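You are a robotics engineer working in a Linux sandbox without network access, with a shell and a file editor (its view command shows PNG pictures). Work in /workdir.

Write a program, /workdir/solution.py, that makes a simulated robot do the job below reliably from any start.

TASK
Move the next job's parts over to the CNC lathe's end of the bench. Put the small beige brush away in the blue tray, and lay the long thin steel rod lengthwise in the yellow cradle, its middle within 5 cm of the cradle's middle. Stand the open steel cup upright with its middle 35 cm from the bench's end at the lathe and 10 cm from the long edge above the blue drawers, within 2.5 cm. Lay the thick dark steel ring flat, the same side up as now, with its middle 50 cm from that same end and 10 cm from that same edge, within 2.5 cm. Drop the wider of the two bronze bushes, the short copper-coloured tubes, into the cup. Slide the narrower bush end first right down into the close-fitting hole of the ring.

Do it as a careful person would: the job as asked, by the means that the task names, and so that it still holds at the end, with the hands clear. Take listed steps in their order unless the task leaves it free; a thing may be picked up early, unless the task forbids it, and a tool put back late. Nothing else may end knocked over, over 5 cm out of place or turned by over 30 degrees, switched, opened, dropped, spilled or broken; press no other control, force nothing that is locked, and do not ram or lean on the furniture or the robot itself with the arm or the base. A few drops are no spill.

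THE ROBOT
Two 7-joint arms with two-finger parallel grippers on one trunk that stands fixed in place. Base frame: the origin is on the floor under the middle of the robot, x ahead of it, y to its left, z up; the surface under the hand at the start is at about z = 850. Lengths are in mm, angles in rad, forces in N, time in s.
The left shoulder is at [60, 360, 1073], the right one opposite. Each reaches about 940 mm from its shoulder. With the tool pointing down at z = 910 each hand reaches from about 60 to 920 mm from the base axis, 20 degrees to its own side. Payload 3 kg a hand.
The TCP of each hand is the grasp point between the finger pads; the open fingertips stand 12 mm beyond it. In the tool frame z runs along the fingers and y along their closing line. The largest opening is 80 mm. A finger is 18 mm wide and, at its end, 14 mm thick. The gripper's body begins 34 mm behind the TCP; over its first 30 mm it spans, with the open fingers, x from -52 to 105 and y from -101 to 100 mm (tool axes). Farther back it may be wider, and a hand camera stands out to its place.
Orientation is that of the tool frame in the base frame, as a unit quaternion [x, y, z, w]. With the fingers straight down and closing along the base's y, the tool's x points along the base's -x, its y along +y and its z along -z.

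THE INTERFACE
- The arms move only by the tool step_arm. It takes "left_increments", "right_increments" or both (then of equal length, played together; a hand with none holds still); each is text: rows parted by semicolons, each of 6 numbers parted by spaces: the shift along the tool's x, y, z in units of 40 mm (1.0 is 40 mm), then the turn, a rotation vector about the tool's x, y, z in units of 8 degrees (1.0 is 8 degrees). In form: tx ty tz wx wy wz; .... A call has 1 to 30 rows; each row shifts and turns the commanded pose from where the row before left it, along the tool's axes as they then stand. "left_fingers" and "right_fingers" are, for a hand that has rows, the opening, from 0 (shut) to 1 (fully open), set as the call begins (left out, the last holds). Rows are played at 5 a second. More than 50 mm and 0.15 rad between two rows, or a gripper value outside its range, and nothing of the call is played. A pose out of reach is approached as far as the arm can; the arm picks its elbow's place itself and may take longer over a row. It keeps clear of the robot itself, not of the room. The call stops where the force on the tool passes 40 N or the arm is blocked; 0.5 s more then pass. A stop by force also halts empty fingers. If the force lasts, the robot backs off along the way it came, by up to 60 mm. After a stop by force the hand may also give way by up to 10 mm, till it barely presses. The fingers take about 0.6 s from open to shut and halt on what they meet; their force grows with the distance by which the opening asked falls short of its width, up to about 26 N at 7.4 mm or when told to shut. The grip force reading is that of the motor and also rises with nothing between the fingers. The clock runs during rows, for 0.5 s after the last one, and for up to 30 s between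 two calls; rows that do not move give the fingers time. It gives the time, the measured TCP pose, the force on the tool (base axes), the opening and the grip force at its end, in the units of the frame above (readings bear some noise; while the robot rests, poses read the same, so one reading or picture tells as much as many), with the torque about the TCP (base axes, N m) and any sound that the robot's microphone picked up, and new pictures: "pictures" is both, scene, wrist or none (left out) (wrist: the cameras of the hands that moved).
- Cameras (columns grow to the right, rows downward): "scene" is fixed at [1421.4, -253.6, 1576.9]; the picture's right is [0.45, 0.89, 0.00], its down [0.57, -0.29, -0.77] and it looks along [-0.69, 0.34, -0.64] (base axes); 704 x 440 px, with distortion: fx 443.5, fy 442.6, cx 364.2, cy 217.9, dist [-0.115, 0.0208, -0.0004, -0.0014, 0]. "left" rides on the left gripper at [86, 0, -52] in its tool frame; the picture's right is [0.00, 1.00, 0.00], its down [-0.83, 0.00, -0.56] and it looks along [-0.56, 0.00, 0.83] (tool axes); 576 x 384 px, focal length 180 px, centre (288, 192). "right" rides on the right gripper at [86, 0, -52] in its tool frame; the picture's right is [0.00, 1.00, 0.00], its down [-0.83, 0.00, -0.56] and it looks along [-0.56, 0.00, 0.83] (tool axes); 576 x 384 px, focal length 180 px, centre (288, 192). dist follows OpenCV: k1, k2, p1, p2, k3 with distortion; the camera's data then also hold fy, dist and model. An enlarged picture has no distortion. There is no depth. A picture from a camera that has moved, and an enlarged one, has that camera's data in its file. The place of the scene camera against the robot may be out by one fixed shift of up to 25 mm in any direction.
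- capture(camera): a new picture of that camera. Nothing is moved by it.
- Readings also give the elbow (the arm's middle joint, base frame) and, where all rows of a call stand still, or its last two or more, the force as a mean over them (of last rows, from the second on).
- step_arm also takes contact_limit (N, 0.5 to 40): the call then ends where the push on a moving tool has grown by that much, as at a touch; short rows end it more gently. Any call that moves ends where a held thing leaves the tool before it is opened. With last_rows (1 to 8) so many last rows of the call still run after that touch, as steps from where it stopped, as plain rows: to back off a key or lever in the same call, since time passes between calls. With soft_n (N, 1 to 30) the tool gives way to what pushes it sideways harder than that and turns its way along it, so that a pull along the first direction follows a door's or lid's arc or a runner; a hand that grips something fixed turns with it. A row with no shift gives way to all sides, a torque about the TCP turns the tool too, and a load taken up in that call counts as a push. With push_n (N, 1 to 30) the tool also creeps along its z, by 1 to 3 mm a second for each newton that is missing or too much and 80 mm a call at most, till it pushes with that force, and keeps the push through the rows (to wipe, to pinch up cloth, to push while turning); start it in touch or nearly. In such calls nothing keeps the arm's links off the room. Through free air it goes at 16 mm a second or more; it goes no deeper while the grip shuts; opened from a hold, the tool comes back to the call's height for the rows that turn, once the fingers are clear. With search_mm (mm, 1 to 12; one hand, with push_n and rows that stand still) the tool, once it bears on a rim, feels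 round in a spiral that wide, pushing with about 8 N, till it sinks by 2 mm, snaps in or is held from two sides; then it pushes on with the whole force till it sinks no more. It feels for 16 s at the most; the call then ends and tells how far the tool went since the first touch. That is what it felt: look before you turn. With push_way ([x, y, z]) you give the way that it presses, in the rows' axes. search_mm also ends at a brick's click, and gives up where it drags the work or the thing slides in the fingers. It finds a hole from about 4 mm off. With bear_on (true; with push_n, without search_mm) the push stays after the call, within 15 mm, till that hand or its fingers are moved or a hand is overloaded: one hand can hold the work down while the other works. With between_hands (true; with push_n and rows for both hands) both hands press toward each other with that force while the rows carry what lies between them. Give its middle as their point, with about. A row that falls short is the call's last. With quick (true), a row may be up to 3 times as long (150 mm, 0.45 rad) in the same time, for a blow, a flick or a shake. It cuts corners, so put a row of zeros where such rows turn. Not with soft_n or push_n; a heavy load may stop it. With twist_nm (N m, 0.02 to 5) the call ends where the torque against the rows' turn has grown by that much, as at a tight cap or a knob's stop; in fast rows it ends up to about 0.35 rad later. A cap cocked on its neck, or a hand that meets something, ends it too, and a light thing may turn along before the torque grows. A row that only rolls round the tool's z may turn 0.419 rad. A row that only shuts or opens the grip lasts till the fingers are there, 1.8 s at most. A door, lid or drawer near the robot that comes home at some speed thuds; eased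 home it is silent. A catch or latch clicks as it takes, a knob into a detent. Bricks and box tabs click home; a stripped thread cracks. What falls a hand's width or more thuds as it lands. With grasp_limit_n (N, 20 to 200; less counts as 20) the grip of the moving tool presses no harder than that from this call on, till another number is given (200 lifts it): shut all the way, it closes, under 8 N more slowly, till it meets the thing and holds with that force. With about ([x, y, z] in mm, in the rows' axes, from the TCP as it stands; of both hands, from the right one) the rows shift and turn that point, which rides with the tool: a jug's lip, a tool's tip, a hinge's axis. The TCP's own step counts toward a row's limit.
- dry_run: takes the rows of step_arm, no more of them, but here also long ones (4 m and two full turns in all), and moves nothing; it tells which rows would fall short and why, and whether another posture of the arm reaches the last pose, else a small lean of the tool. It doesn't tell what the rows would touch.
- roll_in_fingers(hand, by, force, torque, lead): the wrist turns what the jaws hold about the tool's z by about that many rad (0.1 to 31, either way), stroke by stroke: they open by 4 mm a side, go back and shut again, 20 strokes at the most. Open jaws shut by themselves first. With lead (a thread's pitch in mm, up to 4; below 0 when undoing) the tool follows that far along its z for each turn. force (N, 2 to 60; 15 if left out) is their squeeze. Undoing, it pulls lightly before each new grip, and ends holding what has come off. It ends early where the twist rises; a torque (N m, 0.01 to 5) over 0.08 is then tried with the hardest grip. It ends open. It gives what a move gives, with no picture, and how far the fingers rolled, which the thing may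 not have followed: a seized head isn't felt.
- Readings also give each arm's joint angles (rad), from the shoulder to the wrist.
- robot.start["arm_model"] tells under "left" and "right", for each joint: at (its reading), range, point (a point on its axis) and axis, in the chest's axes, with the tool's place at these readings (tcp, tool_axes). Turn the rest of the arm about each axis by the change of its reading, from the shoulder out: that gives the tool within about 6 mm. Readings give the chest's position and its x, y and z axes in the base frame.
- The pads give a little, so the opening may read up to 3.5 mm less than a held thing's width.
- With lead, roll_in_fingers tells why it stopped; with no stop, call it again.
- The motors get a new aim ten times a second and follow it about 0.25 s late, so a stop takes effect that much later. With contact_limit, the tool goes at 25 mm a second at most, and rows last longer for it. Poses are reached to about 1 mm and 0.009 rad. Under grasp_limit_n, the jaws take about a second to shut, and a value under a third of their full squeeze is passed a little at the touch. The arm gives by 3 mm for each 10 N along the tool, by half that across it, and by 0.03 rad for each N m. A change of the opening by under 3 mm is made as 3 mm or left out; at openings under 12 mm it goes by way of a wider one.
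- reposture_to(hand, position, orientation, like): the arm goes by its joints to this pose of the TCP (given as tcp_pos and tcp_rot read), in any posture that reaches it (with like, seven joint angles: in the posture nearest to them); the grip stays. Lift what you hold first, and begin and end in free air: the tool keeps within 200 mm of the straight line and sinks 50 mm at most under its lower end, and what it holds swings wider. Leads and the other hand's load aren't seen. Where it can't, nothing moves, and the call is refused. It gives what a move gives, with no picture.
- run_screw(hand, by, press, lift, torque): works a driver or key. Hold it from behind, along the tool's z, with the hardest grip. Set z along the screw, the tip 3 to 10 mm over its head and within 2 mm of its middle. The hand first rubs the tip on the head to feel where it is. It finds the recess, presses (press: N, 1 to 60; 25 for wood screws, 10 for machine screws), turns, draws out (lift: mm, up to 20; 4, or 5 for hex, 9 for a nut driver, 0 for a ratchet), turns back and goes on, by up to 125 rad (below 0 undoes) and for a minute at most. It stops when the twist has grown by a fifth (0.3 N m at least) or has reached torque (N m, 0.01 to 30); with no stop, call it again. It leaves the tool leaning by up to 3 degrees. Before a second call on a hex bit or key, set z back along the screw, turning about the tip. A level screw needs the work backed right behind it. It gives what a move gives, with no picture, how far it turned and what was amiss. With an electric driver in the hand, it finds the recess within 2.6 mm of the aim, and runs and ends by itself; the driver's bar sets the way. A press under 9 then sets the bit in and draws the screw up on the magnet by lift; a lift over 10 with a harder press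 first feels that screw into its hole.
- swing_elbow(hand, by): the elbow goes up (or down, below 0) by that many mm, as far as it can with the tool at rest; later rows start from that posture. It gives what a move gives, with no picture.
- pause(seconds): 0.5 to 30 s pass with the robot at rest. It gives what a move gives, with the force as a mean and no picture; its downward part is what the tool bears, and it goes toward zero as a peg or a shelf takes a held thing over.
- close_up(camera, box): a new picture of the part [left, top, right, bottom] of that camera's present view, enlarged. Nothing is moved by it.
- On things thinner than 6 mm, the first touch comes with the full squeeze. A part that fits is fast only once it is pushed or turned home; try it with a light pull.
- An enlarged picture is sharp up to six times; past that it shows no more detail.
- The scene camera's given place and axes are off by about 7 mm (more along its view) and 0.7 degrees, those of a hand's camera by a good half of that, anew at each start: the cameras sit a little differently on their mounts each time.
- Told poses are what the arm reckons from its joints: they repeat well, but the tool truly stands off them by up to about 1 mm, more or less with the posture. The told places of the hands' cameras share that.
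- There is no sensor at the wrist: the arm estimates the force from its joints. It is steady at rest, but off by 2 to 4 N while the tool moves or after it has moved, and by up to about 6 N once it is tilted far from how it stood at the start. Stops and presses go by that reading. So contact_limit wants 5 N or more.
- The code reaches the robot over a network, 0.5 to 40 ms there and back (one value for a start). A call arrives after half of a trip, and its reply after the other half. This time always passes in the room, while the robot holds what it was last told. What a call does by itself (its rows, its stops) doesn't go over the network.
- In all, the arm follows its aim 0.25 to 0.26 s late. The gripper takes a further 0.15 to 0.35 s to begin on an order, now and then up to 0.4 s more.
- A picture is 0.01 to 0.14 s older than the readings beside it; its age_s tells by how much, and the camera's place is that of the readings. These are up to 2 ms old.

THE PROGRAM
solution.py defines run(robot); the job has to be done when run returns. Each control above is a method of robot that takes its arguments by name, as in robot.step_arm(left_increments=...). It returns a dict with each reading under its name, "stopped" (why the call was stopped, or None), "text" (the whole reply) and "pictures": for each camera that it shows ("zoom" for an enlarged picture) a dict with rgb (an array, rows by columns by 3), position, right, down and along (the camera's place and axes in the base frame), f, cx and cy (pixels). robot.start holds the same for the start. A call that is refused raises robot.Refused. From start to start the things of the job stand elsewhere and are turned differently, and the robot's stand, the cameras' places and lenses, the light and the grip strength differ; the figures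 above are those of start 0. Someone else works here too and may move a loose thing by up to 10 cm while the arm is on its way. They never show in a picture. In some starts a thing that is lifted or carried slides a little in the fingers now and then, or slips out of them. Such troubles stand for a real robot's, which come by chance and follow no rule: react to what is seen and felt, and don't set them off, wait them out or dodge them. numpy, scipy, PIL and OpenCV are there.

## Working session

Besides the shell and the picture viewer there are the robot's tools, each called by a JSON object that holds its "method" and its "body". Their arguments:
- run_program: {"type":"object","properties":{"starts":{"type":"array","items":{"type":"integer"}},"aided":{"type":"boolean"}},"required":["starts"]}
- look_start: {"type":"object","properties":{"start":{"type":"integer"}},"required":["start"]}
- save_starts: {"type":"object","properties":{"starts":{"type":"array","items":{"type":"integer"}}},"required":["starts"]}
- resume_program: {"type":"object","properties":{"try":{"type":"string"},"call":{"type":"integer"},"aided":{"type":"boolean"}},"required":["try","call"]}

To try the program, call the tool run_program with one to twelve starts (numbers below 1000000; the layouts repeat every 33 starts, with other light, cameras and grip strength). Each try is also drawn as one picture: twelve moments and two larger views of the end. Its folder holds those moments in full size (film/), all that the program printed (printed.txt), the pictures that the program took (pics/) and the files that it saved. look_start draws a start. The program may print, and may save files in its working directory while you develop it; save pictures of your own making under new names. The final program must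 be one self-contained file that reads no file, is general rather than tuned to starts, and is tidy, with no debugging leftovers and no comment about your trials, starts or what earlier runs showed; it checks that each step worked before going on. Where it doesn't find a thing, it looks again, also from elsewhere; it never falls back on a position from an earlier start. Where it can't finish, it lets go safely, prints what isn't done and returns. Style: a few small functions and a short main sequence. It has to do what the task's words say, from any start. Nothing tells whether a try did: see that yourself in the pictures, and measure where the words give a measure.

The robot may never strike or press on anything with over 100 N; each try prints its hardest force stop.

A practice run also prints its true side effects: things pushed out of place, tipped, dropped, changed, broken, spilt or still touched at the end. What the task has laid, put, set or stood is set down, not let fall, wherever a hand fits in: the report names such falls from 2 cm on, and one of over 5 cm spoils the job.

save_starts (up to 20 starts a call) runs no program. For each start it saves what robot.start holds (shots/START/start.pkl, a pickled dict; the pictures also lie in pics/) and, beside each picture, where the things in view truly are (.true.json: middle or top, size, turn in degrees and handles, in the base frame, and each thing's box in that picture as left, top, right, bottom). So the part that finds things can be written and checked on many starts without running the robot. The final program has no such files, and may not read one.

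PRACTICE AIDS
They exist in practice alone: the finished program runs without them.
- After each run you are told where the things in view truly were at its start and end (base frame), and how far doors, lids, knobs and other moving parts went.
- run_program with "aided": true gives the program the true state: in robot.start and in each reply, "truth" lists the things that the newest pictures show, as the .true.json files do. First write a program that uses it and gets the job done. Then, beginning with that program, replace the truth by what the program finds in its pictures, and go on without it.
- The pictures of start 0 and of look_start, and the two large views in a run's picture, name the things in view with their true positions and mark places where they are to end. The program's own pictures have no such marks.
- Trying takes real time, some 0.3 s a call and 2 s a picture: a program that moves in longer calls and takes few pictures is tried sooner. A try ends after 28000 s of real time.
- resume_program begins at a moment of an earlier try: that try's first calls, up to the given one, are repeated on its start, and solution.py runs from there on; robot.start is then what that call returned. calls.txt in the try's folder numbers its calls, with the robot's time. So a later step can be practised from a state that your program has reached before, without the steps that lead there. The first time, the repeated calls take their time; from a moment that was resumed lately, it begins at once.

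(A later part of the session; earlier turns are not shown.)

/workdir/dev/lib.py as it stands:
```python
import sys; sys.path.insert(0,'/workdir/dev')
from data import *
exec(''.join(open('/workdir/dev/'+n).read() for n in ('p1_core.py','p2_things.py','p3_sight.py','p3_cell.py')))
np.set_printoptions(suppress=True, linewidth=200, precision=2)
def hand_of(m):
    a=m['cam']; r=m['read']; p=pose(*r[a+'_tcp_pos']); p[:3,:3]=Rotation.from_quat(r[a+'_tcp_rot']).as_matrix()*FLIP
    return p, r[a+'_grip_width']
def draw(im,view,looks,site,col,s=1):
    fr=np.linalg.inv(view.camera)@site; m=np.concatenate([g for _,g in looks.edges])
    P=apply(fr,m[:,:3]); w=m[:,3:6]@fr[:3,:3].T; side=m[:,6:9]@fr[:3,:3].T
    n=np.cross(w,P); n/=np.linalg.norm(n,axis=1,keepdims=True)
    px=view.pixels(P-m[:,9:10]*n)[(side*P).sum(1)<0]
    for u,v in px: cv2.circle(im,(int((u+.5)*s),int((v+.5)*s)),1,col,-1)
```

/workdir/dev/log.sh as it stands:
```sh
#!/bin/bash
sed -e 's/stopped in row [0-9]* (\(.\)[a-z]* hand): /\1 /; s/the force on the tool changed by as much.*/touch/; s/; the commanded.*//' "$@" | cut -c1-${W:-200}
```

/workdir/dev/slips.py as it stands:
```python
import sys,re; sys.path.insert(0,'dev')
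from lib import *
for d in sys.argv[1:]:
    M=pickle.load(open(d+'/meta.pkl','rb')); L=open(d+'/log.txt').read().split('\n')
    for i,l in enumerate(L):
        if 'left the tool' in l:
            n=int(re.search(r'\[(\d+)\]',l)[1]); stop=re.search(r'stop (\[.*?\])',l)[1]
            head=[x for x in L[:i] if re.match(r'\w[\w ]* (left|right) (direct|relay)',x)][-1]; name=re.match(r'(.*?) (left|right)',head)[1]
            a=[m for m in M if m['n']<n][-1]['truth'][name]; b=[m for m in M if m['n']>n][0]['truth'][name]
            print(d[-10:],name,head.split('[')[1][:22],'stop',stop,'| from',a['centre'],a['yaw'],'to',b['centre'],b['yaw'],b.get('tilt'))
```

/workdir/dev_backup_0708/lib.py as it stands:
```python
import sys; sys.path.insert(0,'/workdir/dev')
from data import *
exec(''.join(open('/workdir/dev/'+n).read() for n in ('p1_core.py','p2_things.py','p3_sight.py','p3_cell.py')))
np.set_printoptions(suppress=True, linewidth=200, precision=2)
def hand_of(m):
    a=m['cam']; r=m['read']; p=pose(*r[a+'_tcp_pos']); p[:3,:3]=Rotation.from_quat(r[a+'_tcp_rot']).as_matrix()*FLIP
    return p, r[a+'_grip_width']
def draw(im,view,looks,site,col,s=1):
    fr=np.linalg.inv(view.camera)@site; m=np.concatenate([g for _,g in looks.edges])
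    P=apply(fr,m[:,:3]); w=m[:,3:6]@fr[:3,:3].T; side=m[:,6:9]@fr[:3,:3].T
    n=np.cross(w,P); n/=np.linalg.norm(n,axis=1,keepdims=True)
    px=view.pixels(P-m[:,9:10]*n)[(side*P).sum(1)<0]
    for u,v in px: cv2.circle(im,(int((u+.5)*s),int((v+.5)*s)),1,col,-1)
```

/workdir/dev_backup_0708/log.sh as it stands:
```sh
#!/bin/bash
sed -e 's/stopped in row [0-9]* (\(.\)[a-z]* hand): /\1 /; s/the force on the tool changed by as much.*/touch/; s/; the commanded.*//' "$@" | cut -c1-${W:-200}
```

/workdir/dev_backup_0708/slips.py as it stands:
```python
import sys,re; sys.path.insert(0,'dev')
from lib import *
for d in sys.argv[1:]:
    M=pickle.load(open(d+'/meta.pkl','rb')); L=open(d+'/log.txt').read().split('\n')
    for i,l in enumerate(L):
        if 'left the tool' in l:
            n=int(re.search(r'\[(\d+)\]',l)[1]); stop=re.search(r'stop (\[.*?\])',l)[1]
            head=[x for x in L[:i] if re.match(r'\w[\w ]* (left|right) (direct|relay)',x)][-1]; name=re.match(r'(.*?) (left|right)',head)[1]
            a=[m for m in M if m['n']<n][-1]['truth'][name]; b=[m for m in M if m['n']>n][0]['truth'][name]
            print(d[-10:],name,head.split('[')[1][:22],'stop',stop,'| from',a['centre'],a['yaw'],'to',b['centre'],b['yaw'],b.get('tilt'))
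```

{"method": "run_program", "body": {"starts": [78,79,80,81,82,83,84,85], "aided": true}}

```text
start 78: the program ran to its end; ended at 875 s after 323 calls; force stops 0; side effects: swarf brush tipped; picture: runs/018_start78/film.png
truly, at the start (base frame, mm): small hand brush middle [790.0, -200.0, 877.0], turned 0.0 degrees; bush tray top [852.0, 121.0, 854.0], turned 101.0 degrees; long drift middle [761.0, 392.0, 858.0], turned 40.0 degrees; yellow cradle seat top [790.0, -200.0, 877.0], turned -90.0 degrees; steel housing middle [609.0, -104.0, 880.0], turned -171.0 degrees; bench front strip top [645.0, 100.0, 850.0], turned -90.0 degrees; ring gauge middle [700.0, 40.0, 862.0], turned -90.0 degrees; large bronze bush middle [601.0, 345.0, 867.0], turned 38.0 degrees; small bronze bush middle [550.0, 151.0, 867.0], turned 72.0 degrees; ring gauge bore top [700.0, 40.0, 850.0], turned -90.0 degrees; lathe emergency stop middle [440.0, -595.0, 1205.0], slid to 0.0 (shut 0.0, open 7.0)
truly, at the end (base frame, mm): small hand brush middle [675.0, -78.0, 895.0], turned 7.0 degrees; bush tray top [852.0, 121.0, 854.0], turned 101.0 degrees; long drift middle [791.0, -193.0, 868.0], turned 90.0 degrees; yellow cradle seat top [790.0, -200.0, 877.0], turned -90.0 degrees; steel housing middle [620.0, -250.0, 880.0], turned 174.0 degrees; bench front strip top [645.0, 100.0, 850.0], turned -90.0 degrees; ring gauge middle [700.0, 40.0, 862.0], turned -90.0 degrees; large bronze bush middle [620.0, -249.0, 875.0], turned -7.0 degrees; small bronze bush middle [550.0, 151.0, 867.0], turned 72.0 degrees; ring gauge bore top [700.0, 40.0, 850.0], turned -90.0 degrees; lube button middle [400.0, -612.0, 1078.0], slid to -0.0 (shut 0.0, open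 4.0); lathe emergency stop middle [440.0, -595.0, 1205.0], slid to 0.0 (shut 0.0, open 7.0); spindle jog button middle [500.0, -612.0, 1078.0], slid to -0.0 (shut 0.0, open 4.0); turret index button middle [600.0, -612.0, 1078.0], slid to -0.0 (shut 0.0, open 4.0); work light switch middle [610.0, -607.0, 1208.0], turned to 30.0 degrees (shut -30.0, open 30.0); chuck button middle [700.0, -612.0, 1078.0], slid to -0.0 (shut 0.0, open 4.0)
truly, parts that move: lathe emergency stop slides from 0 (shut) to 7 (open) mm: 0 at the start, 0 to 0 on the way, 0 at the end; lube button slides from 0 (shut) to 4 (open) mm: -0 at the start, -0 to -0 on the way, -0 at the end; spindle jog button slides from 0 (shut) to 4 (open) mm: -0 at the start, -0 to -0 on the way, -0 at the end; turret index button slides from 0 (shut) to 4 (open) mm: -0 at the start, -0 to -0 on the way, -0 at the end; work light switch turns from -30 (shut) to 30 (open) degrees: 30 at the start, 30 to 30 on the way, 30 at the end; chuck button slides from 0 (shut) to 4 (open) mm: -0 at the start, -0 to -0 on the way, -0 at the end; kitchen scale tare button slides from 0 (shut) to 2 (open) mm: -0 at the start, -0 to -0 on the way, -0 at the end; left bench drawer slides from 0 (shut) to 400 (open) mm: 0 at the start, 0 to 0 on the way, 0 at the end
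Trying again, as the brush was lost on the way.
Trying again, as the brush was lost on the way.
Trying again, as the brush was lost on the way.
Trying again, as the rod was lost on the way.
Not done: the brush does not get to its place
Not done: no hand can bring the ring to its place
Not done: the ring does not get to its place

start 79: the program ran to its end; ended at 440 s after 188 calls; force stops 0; side effects: none; picture: runs/018_start79/film.png
truly, at the start (base frame, mm): small hand brush middle [790.0, -250.0, 877.0], turned 0.0 degrees; bush tray top [899.0, 81.0, 854.0], turned 9.0 degrees; long drift middle [634.0, 449.0, 858.0], turned 70.0 degrees; yellow cradle seat top [790.0, -250.0, 877.0], turned -90.0 degrees; steel housing middle [572.0, 27.0, 880.0], turned 6.0 degrees; bench front strip top [645.0, 50.0, 850.0], turned -90.0 degrees; ring gauge middle [562.0, -92.0, 862.0], turned 17.0 degrees; large bronze bush middle [679.0, -2.0, 867.0], turned 134.0 degrees; small bronze bush middle [543.0, 97.0, 867.0], turned 89.0 degrees; ring gauge bore top [562.0, -92.0, 850.0], turned 17.0 degrees; yellow cradle middle [790.0, -250.0, 881.0], turned -90.0 degrees; lathe emergency stop middle [440.0, -645.0, 1205.0], slid to 0.0 (shut 0.0, open 7.0); left bench drawer middle [697.0, 367.0, 734.0], slid to 0.0 (shut 0.0, open 400.0); blue bush tray middle [899.0, 81.0, 865.0], turned 9.0 degrees; turret index button middle [600.0, -662.0, 1078.0], slid to -0.0 (shut 0.0, open 4.0); spindle jog button middle [500.0, -662.0, 1078.0], slid to -0.0 (shut 0.0, open 4.0)
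truly, at the end (base frame, mm): small hand brush middle [884.0, 70.0, 871.0], turned 166.0 degrees; bush tray top [899.0, 81.0, 854.0], turned 9.0 degrees; long drift middle [789.0, -256.0, 868.0], turned -90.0 degrees; yellow cradle seat top [790.0, -250.0, 877.0], turned -90.0 degrees; steel housing middle [618.0, -302.0, 880.0], turned -50.0 degrees; bench front strip top [645.0, 50.0, 850.0], turned -90.0 degrees; ring gauge middle [618.0, -155.0, 862.0], turned 18.0 degrees; large bronze bush middle [617.0, -300.0, 875.0], turned 72.0 degrees; small bronze bush middle [618.0, -155.0, 867.0], turned 74.0 degrees; ring gauge bore top [618.0, -155.0, 850.0], turned 18.0 degrees; lathe emergency stop middle [440.0, -645.0, 1205.0], slid to 0.0 (shut 0.0, open 7.0); lube button middle [400.0, -662.0, 1078.0], slid to -0.0 (shut 0.0, open 4.0); spindle jog button middle [500.0, -662.0, 1078.0], slid to -0.0 (shut 0.0, open 4.0); turret index button middle [600.0, -662.0, 1078.0], slid to -0.0 (shut 0.0, open 4.0)
truly, parts that move: lathe emergency stop slides from 0 (shut) to 7 (open) mm: 0 at the start, 0 to 0 on the way, 0 at the end; left bench drawer slides from 0 (shut) to 400 (open) mm: 0 at the start, 0 to 0 on the way, 0 at the end; turret index button slides from 0 (shut) to 4 (open) mm: -0 at the start, -0 to -0 on the way, -0 at the end; spindle jog button slides from 0 (shut) to 4 (open) mm: -0 at the start, -0 to -0 on the way, -0 at the end; lube button slides from 0 (shut) to 4 (open) mm: -0 at the start, -0 to -0 on the way, -0 at the end; kitchen scale tare button slides from 0 (shut) to 2 (open) mm: -0 at the start, -0 to -0 on the way, -0 at the end; right bench drawer slides from 0 (shut) to 400 (open) mm: 0 at the start, 0 to 0 on the way, 0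 at the end; work light switch turns from -30 (shut) to 30 (open) degrees: 30 at the start, 30 to 30 on the way, 30 at the end

start 80: the program ran to its end; ended at 543 s after 231 calls; force stops 0; side effects: none; picture: runs/018_start80/film.png
truly, at the start (base frame, mm): small hand brush middle [790.0, -250.0, 877.0], turned 0.0 degrees; bush tray top [902.0, 271.0, 854.0], turned 54.0 degrees; long drift middle [579.0, 362.0, 858.0], turned 124.0 degrees; yellow cradle seat top [790.0, -250.0, 877.0], turned -90.0 degrees; steel housing middle [703.0, 153.0, 880.0], turned 176.0 degrees; bench front strip top [645.0, 50.0, 850.0], turned -90.0 degrees; ring gauge middle [624.0, -182.0, 862.0], turned -164.0 degrees; large bronze bush middle [688.0, -29.0, 867.0], turned 157.0 degrees; small bronze bush middle [567.0, 70.0, 867.0], turned -62.0 degrees; ring gauge bore top [624.0, -182.0, 850.0], turned -164.0 degrees; work light switch middle [610.0, -657.0, 1208.0], turned to 30.0 degrees (shut -30.0, open 30.0); lathe emergency stop middle [440.0, -645.0, 1205.0], slid to 0.0 (shut 0.0, open 7.0); speed dial middle [750.0, -657.0, 1208.0], turned to 0.0 degrees (shut -50.0, open 50.0); turret index button middle [600.0, -662.0, 1078.0], slid to -0.0 (shut 0.0, open 4.0); chuck button middle [700.0, -662.0, 1078.0], slid to -0.0 (shut 0.0, open 4.0); spindle jog button middle [500.0, -662.0, 1078.0], slid to -0.0 (shut 0.0, open 4.0)
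truly, at the end (base frame, mm): small hand brush middle [903.0, 271.0, 871.0], turned 18.0 degrees; bush tray top [902.0, 271.0, 854.0], turned 54.0 degrees; long drift middle [789.0, -245.0, 868.0], turned 90.0 degrees; yellow cradle seat top [790.0, -250.0, 877.0], turned -90.0 degrees; steel housing middle [620.0, -300.0, 880.0], turned 107.0 degrees; bench front strip top [645.0, 50.0, 850.0], turned -90.0 degrees; ring gauge middle [616.0, -154.0, 862.0], turned 161.0 degrees; large bronze bush middle [622.0, -301.0, 875.0], turned 56.0 degrees; small bronze bush middle [616.0, -154.0, 867.0], turned -80.0 degrees; ring gauge bore top [616.0, -154.0, 850.0], turned 161.0 degrees; lathe emergency stop middle [440.0, -645.0, 1205.0], slid to 0.0 (shut 0.0, open 7.0); lube button middle [400.0, -662.0, 1078.0], slid to -0.0 (shut 0.0, open 4.0); spindle jog button middle [500.0, -662.0, 1078.0], slid to -0.0 (shut 0.0, open 4.0); turret index button middle [600.0, -662.0, 1078.0], slid to -0.0 (shut 0.0, open 4.0); work light switch middle [610.0, -657.0, 1208.0], turned to 30.0 degrees (shut -30.0, open 30.0)
truly, parts that move: work light switch turns from -30 (shut) to 30 (open) degrees: 30 at the start, 30 to 30 on the way, 30 at the end; lathe emergency stop slides from 0 (shut) to 7 (open) mm: 0 at the start, 0 to 0 on the way, 0 at the end; speed dial turns from -50 (shut) to 50 (open) degrees: 0 at the start, 0 to 0 on the way, 0 at the end; turret index button slides from 0 (shut) to 4 (open) mm: -0 at the start, -0 to -0 on the way, -0 at the end; chuck button slides from 0 (shut) to 4 (open) mm: -0 at the start, -0 to -0 on the way, -0 at the end; spindle jog button slides from 0 (shut) to 4 (open) mm: -0 at the start, -0 to -0 on the way, -0 at the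 end; lube button slides from 0 (shut) to 4 (open) mm: -0 at the start, -0 to -0 on the way, -0 at the end; kitchen scale tare button slides from 0 (shut) to 2 (open) mm: -0 at the start, -0 to -0 on the way, -0 at the end
Trying again, as the cup was not set down.
Trying again, as the cup was lost on the way.

start 81: the program ran to its end; ended at 438 s after 185 calls; force stops 0; side effects: none; picture: runs/018_start81/film.png
truly, at the start (base frame, mm): small hand brush middle [790.0, -250.0, 877.0], turned 0.0 degrees; bush tray top [871.0, 149.0, 854.0], turned 161.0 degrees; long drift middle [705.0, 221.0, 858.0], turned -90.0 degrees; yellow cradle seat top [790.0, -250.0, 877.0], turned -90.0 degrees; steel housing middle [631.0, -105.0, 880.0], turned -7.0 degrees; bench front strip top [645.0, 50.0, 850.0], turned -90.0 degrees; ring gauge middle [749.0, -14.0, 862.0], turned -87.0 degrees; large bronze bush middle [603.0, 142.0, 867.0], turned 6.0 degrees; small bronze bush middle [568.0, 213.0, 867.0], turned -122.0 degrees; ring gauge bore top [749.0, -14.0, 850.0], turned -87.0 degrees; yellow cradle middle [790.0, -250.0, 881.0], turned -90.0 degrees; work light switch middle [610.0, -657.0, 1208.0], turned to 30.0 degrees (shut -30.0, open 30.0); lathe emergency stop middle [440.0, -645.0, 1205.0], slid to 0.0 (shut 0.0, open 7.0); blue bush tray middle [871.0, 149.0, 865.0], turned 161.0 degrees
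truly, at the end (base frame, mm): small hand brush middle [855.0, 155.0, 871.0], turned -20.0 degrees; bush tray top [871.0, 149.0, 854.0], turned 161.0 degrees; long drift middle [789.0, -256.0, 868.0], turned -90.0 degrees; yellow cradle seat top [790.0, -250.0, 877.0], turned -90.0 degrees; steel housing middle [621.0, -295.0, 880.0], turned -38.0 degrees; bench front strip top [645.0, 50.0, 850.0], turned -90.0 degrees; ring gauge middle [616.0, -148.0, 862.0], turned -102.0 degrees; large bronze bush middle [622.0, -296.0, 875.0], turned -54.0 degrees; small bronze bush middle [616.0, -148.0, 867.0], turned -153.0 degrees; ring gauge bore top [616.0, -148.0, 850.0], turned -102.0 degrees; lathe emergency stop middle [440.0, -645.0, 1205.0], slid to 0.0 (shut 0.0, open 7.0); lube button middle [400.0, -662.0, 1078.0], slid to -0.0 (shut 0.0, open 4.0); spindle jog button middle [500.0, -662.0, 1078.0], slid to -0.0 (shut 0.0, open 4.0); turret index button middle [600.0, -662.0, 1078.0], slid to -0.0 (shut 0.0, open 4.0); work light switch middle [610.0, -657.0, 1208.0], turned to 30.0 degrees (shut -30.0, open 30.0); main switch middle [440.0, -659.0, 1408.0], turned to 45.0 degrees (shut -45.0, open 45.0)
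truly, parts that move: work light switch turns from -30 (shut) to 30 (open) degrees: 30 at the start, 30 to 30 on the way, 30 at the end; lathe emergency stop slides from 0 (shut) to 7 (open) mm: 0 at the start, 0 to 0 on the way, 0 at the end; lube button slides from 0 (shut) to 4 (open) mm: -0 at the start, -0 to -0 on the way, -0 at the end; spindle jog button slides from 0 (shut) to 4 (open) mm: -0 at the start, -0 to -0 on the way, -0 at the end; turret index button slides from 0 (shut) to 4 (open) mm: -0 at the start, -0 to -0 on the way, -0 at the end; main switch turns from -45 (shut) to 45 (open) degrees: 45 at the start, 45 to 45 on the way, 45 at the end; kitchen scale tare button slides from 0 (shut) to 2 (open) mm: -0 at the start, -0 to -0 on the way, -0 at the end; left bench drawer slides from 0 (shut) to 400 (open) mm: 0 at the start, 0 to 0 on the way, 0 at the end

start 82: the program ran to its end; ended at 458 s after 189 calls; force stops 0; side effects: none; picture: runs/018_start82/film.png
truly, at the start (base frame, mm): small hand brush middle [790.0, -250.0, 877.0], turned 0.0 degrees; bush tray top [956.0, 160.0, 854.0], turned -133.0 degrees; long drift middle [557.0, 296.0, 858.0], turned 70.0 degrees; yellow cradle seat top [790.0, -250.0, 877.0], turned -90.0 degrees; steel housing middle [576.0, -65.0, 880.0], turned -129.0 degrees; bench front strip top [645.0, 50.0, 850.0], turned -90.0 degrees; ring gauge middle [745.0, 95.0, 862.0], turned 35.0 degrees; large bronze bush middle [757.0, 274.0, 867.0], turned -42.0 degrees; small bronze bush middle [646.0, 270.0, 867.0], turned 132.0 degrees; ring gauge bore top [745.0, 95.0, 850.0], turned 35.0 degrees; yellow cradle middle [790.0, -250.0, 881.0], turned -90.0 degrees; right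 bench drawer middle [697.0, -267.0, 734.0], slid to 0.0 (shut 0.0, open 400.0)
truly, at the end (base frame, mm): small hand brush middle [939.0, 139.0, 871.0], turned -1.0 degrees; bush tray top [956.0, 160.0, 854.0], turned -133.0 degrees; long drift middle [789.0, -251.0, 868.0], turned 90.0 degrees; yellow cradle seat top [790.0, -250.0, 877.0], turned -90.0 degrees; steel housing middle [619.0, -299.0, 880.0], turned -160.0 degrees; bench front strip top [645.0, 50.0, 850.0], turned -90.0 degrees; ring gauge middle [616.0, -154.0, 862.0], turned 37.0 degrees; large bronze bush middle [619.0, -299.0, 875.0], turned -102.0 degrees; small bronze bush middle [616.0, -154.0, 867.0], turned 98.0 degrees; ring gauge bore top [616.0, -154.0, 850.0], turned 37.0 degrees; lathe emergency stop middle [440.0, -645.0, 1205.0], slid to 0.0 (shut 0.0, open 7.0); lube button middle [400.0, -662.0, 1078.0], slid to -0.0 (shut 0.0, open 4.0); spindle jog button middle [500.0, -662.0, 1078.0], slid to -0.0 (shut 0.0, open 4.0); turret index button middle [600.0, -662.0, 1078.0], slid to -0.0 (shut 0.0, open 4.0); work light switch middle [610.0, -657.0, 1208.0], turned to 30.0 degrees (shut -30.0, open 30.0)
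truly, parts that move: right bench drawer slides from 0 (shut) to 400 (open) mm: 0 at the start, 0 to 0 on the way, 0 at the end; lathe emergency stop slides from 0 (shut) to 7 (open) mm: 0 at the start, 0 to 0 on the way, 0 at the end; lube button slides from 0 (shut) to 4 (open) mm: -0 at the start, -0 to -0 on the way, -0 at the end; spindle jog button slides from 0 (shut) to 4 (open) mm: -0 at the start, -0 to -0 on the way, -0 at the end; turret index button slides from 0 (shut) to 4 (open) mm: -0 at the start, -0 to -0 on the way, -0 at the end; work light switch turns from -30 (shut) to 30 (open) degrees: 30 at the start, 30 to 30 on the way, 30 at the end; kitchen scale tare button slides from 0 (shut) to 2 (open) mm: -0 at the start, -0 to -0 on the way, -0 at the end; left bench drawer slides from 0 (shut) to 400 (open) mm: 0 at the start, 0 to 0 on the way, 0 at the end

start 83: the program ran to its end; ended at 476 s after 202 calls; force stops 0; side effects: none; picture: runs/018_start83/film.png
truly, at the start (base frame, mm): small hand brush middle [790.0, -200.0, 877.0], turned 0.0 degrees; bush tray top [872.0, 276.0, 854.0], turned -129.0 degrees; long drift middle [579.0, 423.0, 858.0], turned 126.0 degrees; yellow cradle seat top [790.0, -200.0, 877.0], turned -90.0 degrees; steel housing middle [564.0, 16.0, 880.0], turned 133.0 degrees; bench front strip top [645.0, 100.0, 850.0], turned -90.0 degrees; ring gauge middle [754.0, 43.0, 862.0], turned 65.0 degrees; large bronze bush middle [721.0, 139.0, 867.0], turned -99.0 degrees; small bronze bush middle [645.0, 176.0, 867.0], turned 150.0 degrees; ring gauge bore top [754.0, 43.0, 850.0], turned 65.0 degrees; yellow cradle middle [790.0, -200.0, 881.0], turned -90.0 degrees; blue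 bush tray middle [872.0, 276.0, 865.0], turned -129.0 degrees; left bench drawer middle [697.0, 417.0, 734.0], slid to 0.0 (shut 0.0, open 400.0)
truly, at the end (base frame, mm): small hand brush middle [861.0, 262.0, 871.0], turned -165.0 degrees; bush tray top [872.0, 276.0, 854.0], turned -129.0 degrees; long drift middle [790.0, -192.0, 868.0], turned 90.0 degrees; yellow cradle seat top [790.0, -200.0, 877.0], turned -90.0 degrees; steel housing middle [619.0, -246.0, 880.0], turned 118.0 degrees; bench front strip top [645.0, 100.0, 850.0], turned -90.0 degrees; ring gauge middle [615.0, -99.0, 862.0], turned 97.0 degrees; large bronze bush middle [619.0, -246.0, 875.0], turned -158.0 degrees; small bronze bush middle [615.0, -100.0, 867.0], turned 119.0 degrees; ring gauge bore top [615.0, -99.0, 850.0], turned 97.0 degrees; lube button middle [400.0, -612.0, 1078.0], slid to -0.0 (shut 0.0, open 4.0); spindle jog button middle [500.0, -612.0, 1078.0], slid to -0.0 (shut 0.0, open 4.0); turret index button middle [600.0, -612.0, 1078.0], slid to -0.0 (shut 0.0, open 4.0); work light switch middle [610.0, -607.0, 1208.0], turned to 30.0 degrees (shut -30.0, open 30.0); chuck button middle [700.0, -612.0, 1078.0], slid to -0.0 (shut 0.0, open 4.0)
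truly, parts that move: left bench drawer slides from 0 (shut) to 400 (open) mm: 0 at the start, 0 to 0 on the way, 0 at the end; lube button slides from 0 (shut) to 4 (open) mm: -0 at the start, -0 to -0 on the way, -0 at the end; spindle jog button slides from 0 (shut) to 4 (open) mm: -0 at the start, -0 to -0 on the way, -0 at the end; turret index button slides from 0 (shut) to 4 (open) mm: -0 at the start, -0 to -0 on the way, -0 at the end; work light switch turns from -30 (shut) to 30 (open) degrees: 30 at the start, 30 to 30 on the way, 30 at the end; kitchen scale tare button slides from 0 (shut) to 2 (open) mm: -0 at the start, -0 to -0 on the way, -0 at the end; chuck button slides from 0 (shut) to 4 (open) mm: -0 at the start, -0 to -0 on the way, -0 at the end; right bench drawer slides from 0 (shut) to 400 (open) mm: 0 at the start, 0 to 0 on the way, 0 at the end
Trying again, as the brush was lost on the way.

start 84: the program ran to its end; ended at 483 s after 205 calls; force stops 0; side effects: none; picture: runs/018_start84/film.png
truly, at the start (base frame, mm): small hand brush middle [840.0, -200.0, 877.0], turned 0.0 degrees; bush tray top [916.0, 279.0, 854.0], turned 99.0 degrees; long drift middle [733.0, 261.0, 858.0], turned 88.0 degrees; yellow cradle seat top [840.0, -200.0, 877.0], turned -90.0 degrees; steel housing middle [632.0, -58.0, 880.0], turned 160.0 degrees; bench front strip top [695.0, 100.0, 850.0], turned -90.0 degrees; ring gauge middle [794.0, 4.0, 862.0], turned 179.0 degrees; large bronze bush middle [658.0, 276.0, 867.0], turned -104.0 degrees; small bronze bush middle [613.0, 352.0, 867.0], turned 162.0 degrees; ring gauge bore top [794.0, 4.0, 850.0], turned 179.0 degrees; yellow cradle middle [840.0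, -200.0, 881.0], turned -90.0 degrees; lathe emergency stop middle [490.0, -595.0, 1205.0], slid to 0.0 (shut 0.0, open 7.0); work light switch middle [660.0, -607.0, 1208.0], turned to 30.0 degrees (shut -30.0, open 30.0); spindle jog button middle [550.0, -612.0, 1078.0], slid to -0.0 (shut 0.0, open 4.0); turret index button middle [650.0, -612.0, 1078.0], slid to -0.0 (shut 0.0, open 4.0)
truly, at the end (base frame, mm): small hand brush middle [919.0, 280.0, 871.0], turned 2.0 degrees; bush tray top [916.0, 279.0, 854.0], turned 99.0 degrees; long drift middle [843.0, -193.0, 868.0], turned 90.0 degrees; yellow cradle seat top [840.0, -200.0, 877.0], turned -90.0 degrees; steel housing middle [671.0, -245.0, 880.0], turned 145.0 degrees; bench front strip top [695.0, 100.0, 850.0], turned -90.0 degrees; ring gauge middle [673.0, -91.0, 862.0], turned -136.0 degrees; large bronze bush middle [671.0, -245.0, 875.0], turned -118.0 degrees; small bronze bush middle [673.0, -91.0, 867.0], turned 132.0 degrees; ring gauge bore top [673.0, -91.0, 850.0], turned -136.0 degrees; lube button middle [450.0, -612.0, 1078.0], slid to -0.0 (shut 0.0, open 4.0); lathe emergency stop middle [490.0, -595.0, 1205.0], slid to 0.0 (shut 0.0, open 7.0); spindle jog button middle [550.0, -612.0, 1078.0], slid to -0.0 (shut 0.0, open 4.0); turret index button middle [650.0, -612.0, 1078.0], slid to -0.0 (shut 0.0, open 4.0); work light switch middle [660.0, -607.0, 1208.0], turned to 30.0 degrees (shut -30.0, open 30.0)
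truly, parts that move: lathe emergency stop slides from 0 (shut) to 7 (open) mm: 0 at the start, 0 to 0 on the way, 0 at the end; work light switch turns from -30 (shut) to 30 (open) degrees: 30 at the start, 30 to 30 on the way, 30 at the end; spindle jog button slides from 0 (shut) to 4 (open) mm: -0 at the start, -0 to -0 on the way, -0 at the end; turret index button slides from 0 (shut) to 4 (open) mm: -0 at the start, -0 to -0 on the way, -0 at the end; lube button slides from 0 (shut) to 4 (open) mm: -0 at the start, -0 to -0 on the way, -0 at the end; left bench drawer slides from 0 (shut) to 400 (open) mm: 0 at the start, 0 to 0 on the way, 0 at the end; kitchen scale tare button slides from 0 (shut) to 2 (open) mm: -0 at the start, -0 to -0 on the way, -0 at the end; right bench drawer slides from 0 (shut) to 400 (open) mm: 0 at the start, 0 to 0 on the way, 0 at the end

start 85: the program ran to its end; ended at 487 s after 207 calls; force stops 0; side effects: none; picture: runs/018_start85/film.png
truly, at the start (base frame, mm): small hand brush middle [840.0, -200.0, 877.0], turned 0.0 degrees; bush tray top [925.0, 263.0, 854.0], turned 164.0 degrees; long drift middle [763.0, 480.0, 858.0], turned 17.0 degrees; yellow cradle seat top [840.0, -200.0, 877.0], turned -90.0 degrees; steel housing middle [652.0, 76.0, 880.0], turned -128.0 degrees; bench front strip top [695.0, 100.0, 850.0], turned -90.0 degrees; ring gauge middle [639.0, -64.0, 862.0], turned -62.0 degrees; large bronze bush middle [694.0, 170.0, 867.0], turned -152.0 degrees; small bronze bush middle [608.0, 327.0, 867.0], turned 77.0 degrees; ring gauge bore top [639.0, -64.0, 850.0], turned -62.0 degrees; lathe emergency stop middle [490.0, -595.0, 1205.0], slid to 0.0 (shut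 0.0, open 7.0); work light switch middle [660.0, -607.0, 1208.0], turned to 30.0 degrees (shut -30.0, open 30.0); spindle jog button middle [550.0, -612.0, 1078.0], slid to -0.0 (shut 0.0, open 4.0); lube button middle [450.0, -612.0, 1078.0], slid to -0.0 (shut 0.0, open 4.0); turret index button middle [650.0, -612.0, 1078.0], slid to -0.0 (shut 0.0, open 4.0)
truly, at the end (base frame, mm): small hand brush middle [909.0, 266.0, 871.0], turned 177.0 degrees; bush tray top [925.0, 263.0, 854.0], turned 164.0 degrees; long drift middle [839.0, -204.0, 868.0], turned -90.0 degrees; yellow cradle seat top [840.0, -200.0, 877.0], turned -90.0 degrees; steel housing middle [664.0, -247.0, 880.0], turned -113.0 degrees; bench front strip top [695.0, 100.0, 850.0], turned -90.0 degrees; ring gauge middle [665.0, -93.0, 862.0], turned -63.0 degrees; large bronze bush middle [665.0, -248.0, 875.0], turned -173.0 degrees; small bronze bush middle [664.0, -93.0, 867.0], turned 43.0 degrees; ring gauge bore top [665.0, -93.0, 850.0], turned -63.0 degrees; lube button middle [450.0, -612.0, 1078.0], slid to -0.0 (shut 0.0, open 4.0); lathe emergency stop middle [490.0, -595.0, 1205.0], slid to 0.0 (shut 0.0, open 7.0); spindle jog button middle [550.0, -612.0, 1078.0], slid to -0.0 (shut 0.0, open 4.0); turret index button middle [650.0, -612.0, 1078.0], slid to -0.0 (shut 0.0, open 4.0); work light switch middle [660.0, -607.0, 1208.0], turned to 30.0 degrees (shut -30.0, open 30.0)
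truly, parts that move: lathe emergency stop slides from 0 (shut) to 7 (open) mm: 0 at the start, 0 to 0 on the way, 0 at the end; work light switch turns from -30 (shut) to 30 (open) degrees: 30 at the start, 30 to 30 on the way, 30 at the end; spindle jog button slides from 0 (shut) to 4 (open) mm: -0 at the start, -0 to -0 on the way, -0 at the end; lube button slides from 0 (shut) to 4 (open) mm: -0 at the start, -0 to -0 on the way, -0 at the end; turret index button slides from 0 (shut) to 4 (open) mm: -0 at the start, -0 to -0 on the way, -0 at the end; kitchen scale tare button slides from 0 (shut) to 2 (open) mm: -0 at the start, -0 to -0 on the way, -0 at the end; left bench drawer slides from 0 (shut) to 400 (open) mm: 0 at the start, 0 to 0 on the way, 0 at the end; right bench drawer slides from 0 (shut) to 400 (open) mm: 0 at the start, 0 to 0 on the way, 0 at the end
Trying again, as the brush was lost on the way.
```

```bash
cd /workdir && python3 dev/slips.py runs/018_*; grep -h "slide\|press" runs/018_*/log.txt | tr -d '\n' | sed 's/   slide/\n/g'; echo; W=170 dev/log.sh runs/018_start78/log.txt | sed -n 9,48p; echo; grep -A14 "^cup" runs/018_start80/log.txt | W=150 dev/log.sh | head -36
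```

```text
18_start78 brush  789.77 -198.59  888.5 stop [758.7, -161.5, 943.1] | from [790.0, -200.0, 877.0] 0.0 to [776.0, -181.0, 877.0] -9.0 0
18_start78 brush  775.77 -180.59  888.5 stop [776.1, -180.4, 908.3] | from [776.0, -181.0, 877.0] -9.0 to [775.0, -182.0, 877.0] -8.0 0
18_start78 brush  775.57 -182.03  888.5 stop [672.2, -60.2, 957.6] | from [775.0, -182.0, 877.0] -8.0 to [675.0, -78.0, 895.0] 7.0 71
18_start78 rod 740.85 375.38 864.     stop [739.8, 374.6, 908.9] | from [761.0, 392.0, 858.0] 40.0 to [761.0, 393.0, 858.0] 40.0 0
18_start80 cup 593.44 -39.69 890.5    stop [618.7, -290.2, 936.2] | from [593.0, -39.0, 880.0] 165.0 to [616.0, -286.0, 880.0] 138.0 0
18_start83 brush 568.36 141.5  878.42   stop [566.8, 143.5, 913.3] | from [569.0, 141.0, 867.0] 135.0 to [568.0, 141.0, 867.0] 136.0 0
18_start85 brush  836.69 -198.83  888.4 stop [795.9, -125.9, 958.7] | from [840.0, -200.0, 877.0] 0.0 to [805.0, -140.0, 877.0] 9.0 0

 face -0.2 depth 15.1 side -1   press 0.0
 face -0.2 depth 14.8 side -1   press 0.2
 face -0.1 depth 14.5 side -1   press 0.2
 face -0.3 depth 14.6 side -1   press -0.9
 face -0.2 depth 15.1 side -1   press -0.2
 face 0.5 depth 14.8 side 1   press 0.5
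 face -1.1 depth 15.0 side 1   press 0.0
brush right relay [ 789.77 -198.59  888.5    -0.03   -0.     -0.  ] [ 0.   0.  28.5  0.  -0.  -0. ]
    [20] look r BRUS 0.84 [-0.1  0.3  0.   3.1]
    [22] look r BRUS 0.84 [0.4 0.3 0.  3.1]
      [27] stop [758.7, -161.5, 943.1] [-0.2, -1.0, -0.7] 0.0 r the held thing left the tool
Trying again, as the brush was lost on the way.
    [30] look r BRUS 0.84 [-0.3  0.4  0.   0. ]
brush right relay [ 775.77 -180.59  888.5    -0.15   -0.     -0.  ] [ 0.   0.  28.5  0.  -0.  -0. ]
    [32] look r BRUS 0.84 [-0.2  0.7  0.   0. ]
    [34] look r BRUS 0.84 [-0.1  0.9  0.   0. ]
      [39] stop [776.1, -180.4, 908.3] [2.1, 0.2, -0.3] 25.5 r the held thing left the tool
Trying again, as the brush was lost on the way.
    [42] look r BRUS 0.84 [ 0.6  0.1  0.  -0. ]
brush right relay [ 775.57 -182.03  888.5    -0.15   -0.     -0.  ] [ 0.   0.  28.5  0.  -0.  -0. ]
    [44] look r BRUS 0.84 [ 0.4  0.2  0.  -0. ]
    [46] look r BRUS 0.84 [ 0.8  0.2  0.  -0. ]
      [51] stop [672.2, -60.2, 957.6] [-0.6, 0.2, -0.5] 13.8 r the held thing left the tool
Trying again, as the brush was lost on the way.
    [54] look r BRUS None [-0.6 17.8  6.   0.1] tilt 71
    [56] look r brus None [-0.6 17.8  6.   0.1] tilt 71
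    [58] look r brus None [-0.6 17.8  6.   0.1] tilt 71
    [60] look r brus 0.53 [  9.5 -21.4   6.   -0.8] tilt 71
rod left relay [740.85 375.38 864.     0.7   -0.    -0.  ] [-28.   0.  14.   0.  -0.  -0.]
    [63] look l brus None [  9.5 -21.4   6.   -0.8] tilt 71 | ROD 0.61 [1.3 0.5 0.  0. ]
    [65] look l brus None [  9.5 -21.4   6.   -0.8] tilt 71 | ROD 0.58 [0.  0.8 0.  0. ]
      [69] stop [739.8, 374.6, 908.9] [-0.1, 0.5, -2.8] 0.0 l the held thing left the tool
Trying again, as the rod was lost on the way.
    [72] look l brus None [  9.5 -21.4   6.   -0.8] tilt 71 | ROD 0.6 [1.5 0.6 0.  0. ]
rod left relay [740.39 376.29 864.     0.7   -0.    -0.  ] [-28.   0.  14.   0.  -0.  -0.]
    [74] look l brus None [  9.5 -21.4   6.   -0.8] tilt 71 | ROD 0.61 [1.2 0.2 0.  0. ]
    [76] look l brus None [  9.5 -21.4   6.   -0.8] tilt 71 | ROD 0.59 [1.7 0.4 0.  0. ]
   rod level 0.63 -3
    [84] look l brus None [  9.5 -21.4   6.   -0.8] tilt 71 | HELD [-1.8  0.  -0.8] tilt 0 w 17.5
      [86] stop [571.0, 39.5, 864.4] [-1.8, -2.7, -2.0] 17.5 l touch
      [87] stop [571.0, 40.3, 864.2] [-0.8, -1.2, -3.5] 17.5 l touch
   set down gap 0.2
    [91] look l brus None [  9.5 -21.4   6.   -0.8] tilt 71 | ROD 0.59 [ 0.8  1.4  0.  -0. ]
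rod right direct [569.67  39.83 864.     0.78  -0.    -0.  ] [-28.   0.  14.   0.  -0.  -0.]
    [94] look r brus None [  9.5 -21.4   6.   -0.8] tilt 71 | ROD 0.61 [-2.2  0.1  0.  -0. ]
    [96] look r brus None [  9.5 -21.4   6.   -0.8] tilt 71 | ROD 0.6 [-1.2  0.3  0.  -0. ]
   rod level 0.75 0

cup right direct [703.56 153.82 890.36   0.79   0.2    0.2 ] [-0.96  0.   40.36  0.    0.28 -0.  ]
    [101] look r CUP 0.62 [-1.   0.3  0. ]
    [103] look r CUP 0.53 [-1.2  0.2  0. ]
    [110] look r HELD [ -6.1   0.1 -29.4] tilt 1 w 67.3 | wide None [ 14.3 -37.1   0. ]
      [111] stop [620.6, -299.3, 920.1] [-1.2, 1.8, -6.5] 67.3 r touch
      [112] stop [621.0, -299.6, 920.3] [-0.4, 3.3, -7.1] 67.3 r touch
   set down gap 29.9
Trying again, as the cup was not set down.
    [115] look r HELD [ -6.6   0.4 -29.1] tilt 0 w 67.3 | ring None [-145.6  107.9    0. ] | wide None [ 14.3 -37.1   0. ]
      [116] stop [589.3, -41.2, 920.1] [-0.4, 1.7, -9.4] 67.3 r touch
      [117] stop [589.0, -41.7, 920.3] [0.2, 1.9, -8.5] 67.3 r touch
   set down gap 29.9
      [118] stop [589.5, -41.4, 920.2] [0.1, 2.7, -9.4] 67.3 r touch
    [122] look r CUP 0.65 [-0.6  0.6  0. ] | ring None [-148.3  105.8    0. ]
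cup right direct [593.44 -39.69 890.5    0.52  -0.    -0.  ] [ 0.   0.  40.5  0.  -0.  -0. ]
    [124] look r CUP 0.63 [-0.3  0.8  0. ] | ring None [-148.3  105.8    0. ]
    [126] look r CUP 0.62 [-0.5  0.6  0. ] | ring None [-148.3  105.8    0. ]
      [131] stop [618.7, -290.2, 936.2] [0.0, 2.7, -0.7] 19.2 r the held thing left the tool
Trying again, as the cup was lost on the way.
    [134] look r CUP 0.55 [-1.2 -0.   0. ] | ring None [-148.3  105.8    0. ]
cup right direct [ 616.93 -286.82  890.5     0.52   -0.     -0.  ] [ 0.   0.  40.5  0.  -0.  -0. ]
    [136] look r CUP 0.6 [-1.1  0.3  0. ] | ring None [-148.3  105.8    0. ]
    [138] look r CUP 0.61 [-1.2  0.1  0. ] | ring None [-148.3  105.8    0. ]
    [144] look r HELD [-0.1  0.5 -0.2] tilt 1 w 68.1 | ring None [-148.3  105.8    0. ]
      [146] stop [619.8, -300.7, 890.9] [-1.1, 1.6, -9.0] 68.1 r touch
      [147] stop [620.1, -300.4, 890.9] [-0.7, 0.9, -10.1] 68.1 r touch
   set down gap 0.4
    [151] look r CUP 0.57 [-0.9 -0.7  0. ] | ring None [-148.3  105.8    0. ]
ring right direct [ 605.98 -163.35  869.5     0.79   -0.     -0.  ] [ 0.  26.6 19.5  0.  -0.  -0. ]
    [153] look r RING None [-148.3  105.8    0. ]
   replan
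    [155] look r 
ring left direct [678.12  15.72 869.5   -0.79  -0.    -0.  ] [ 0.  26.6 19.5  0.  -0.  -0. ]
    [158] look l RING 0.74 [-0.9 -0.6  0. ]
    [160] look l RING 0.76 [-0.7 -0.8  0. ]
```

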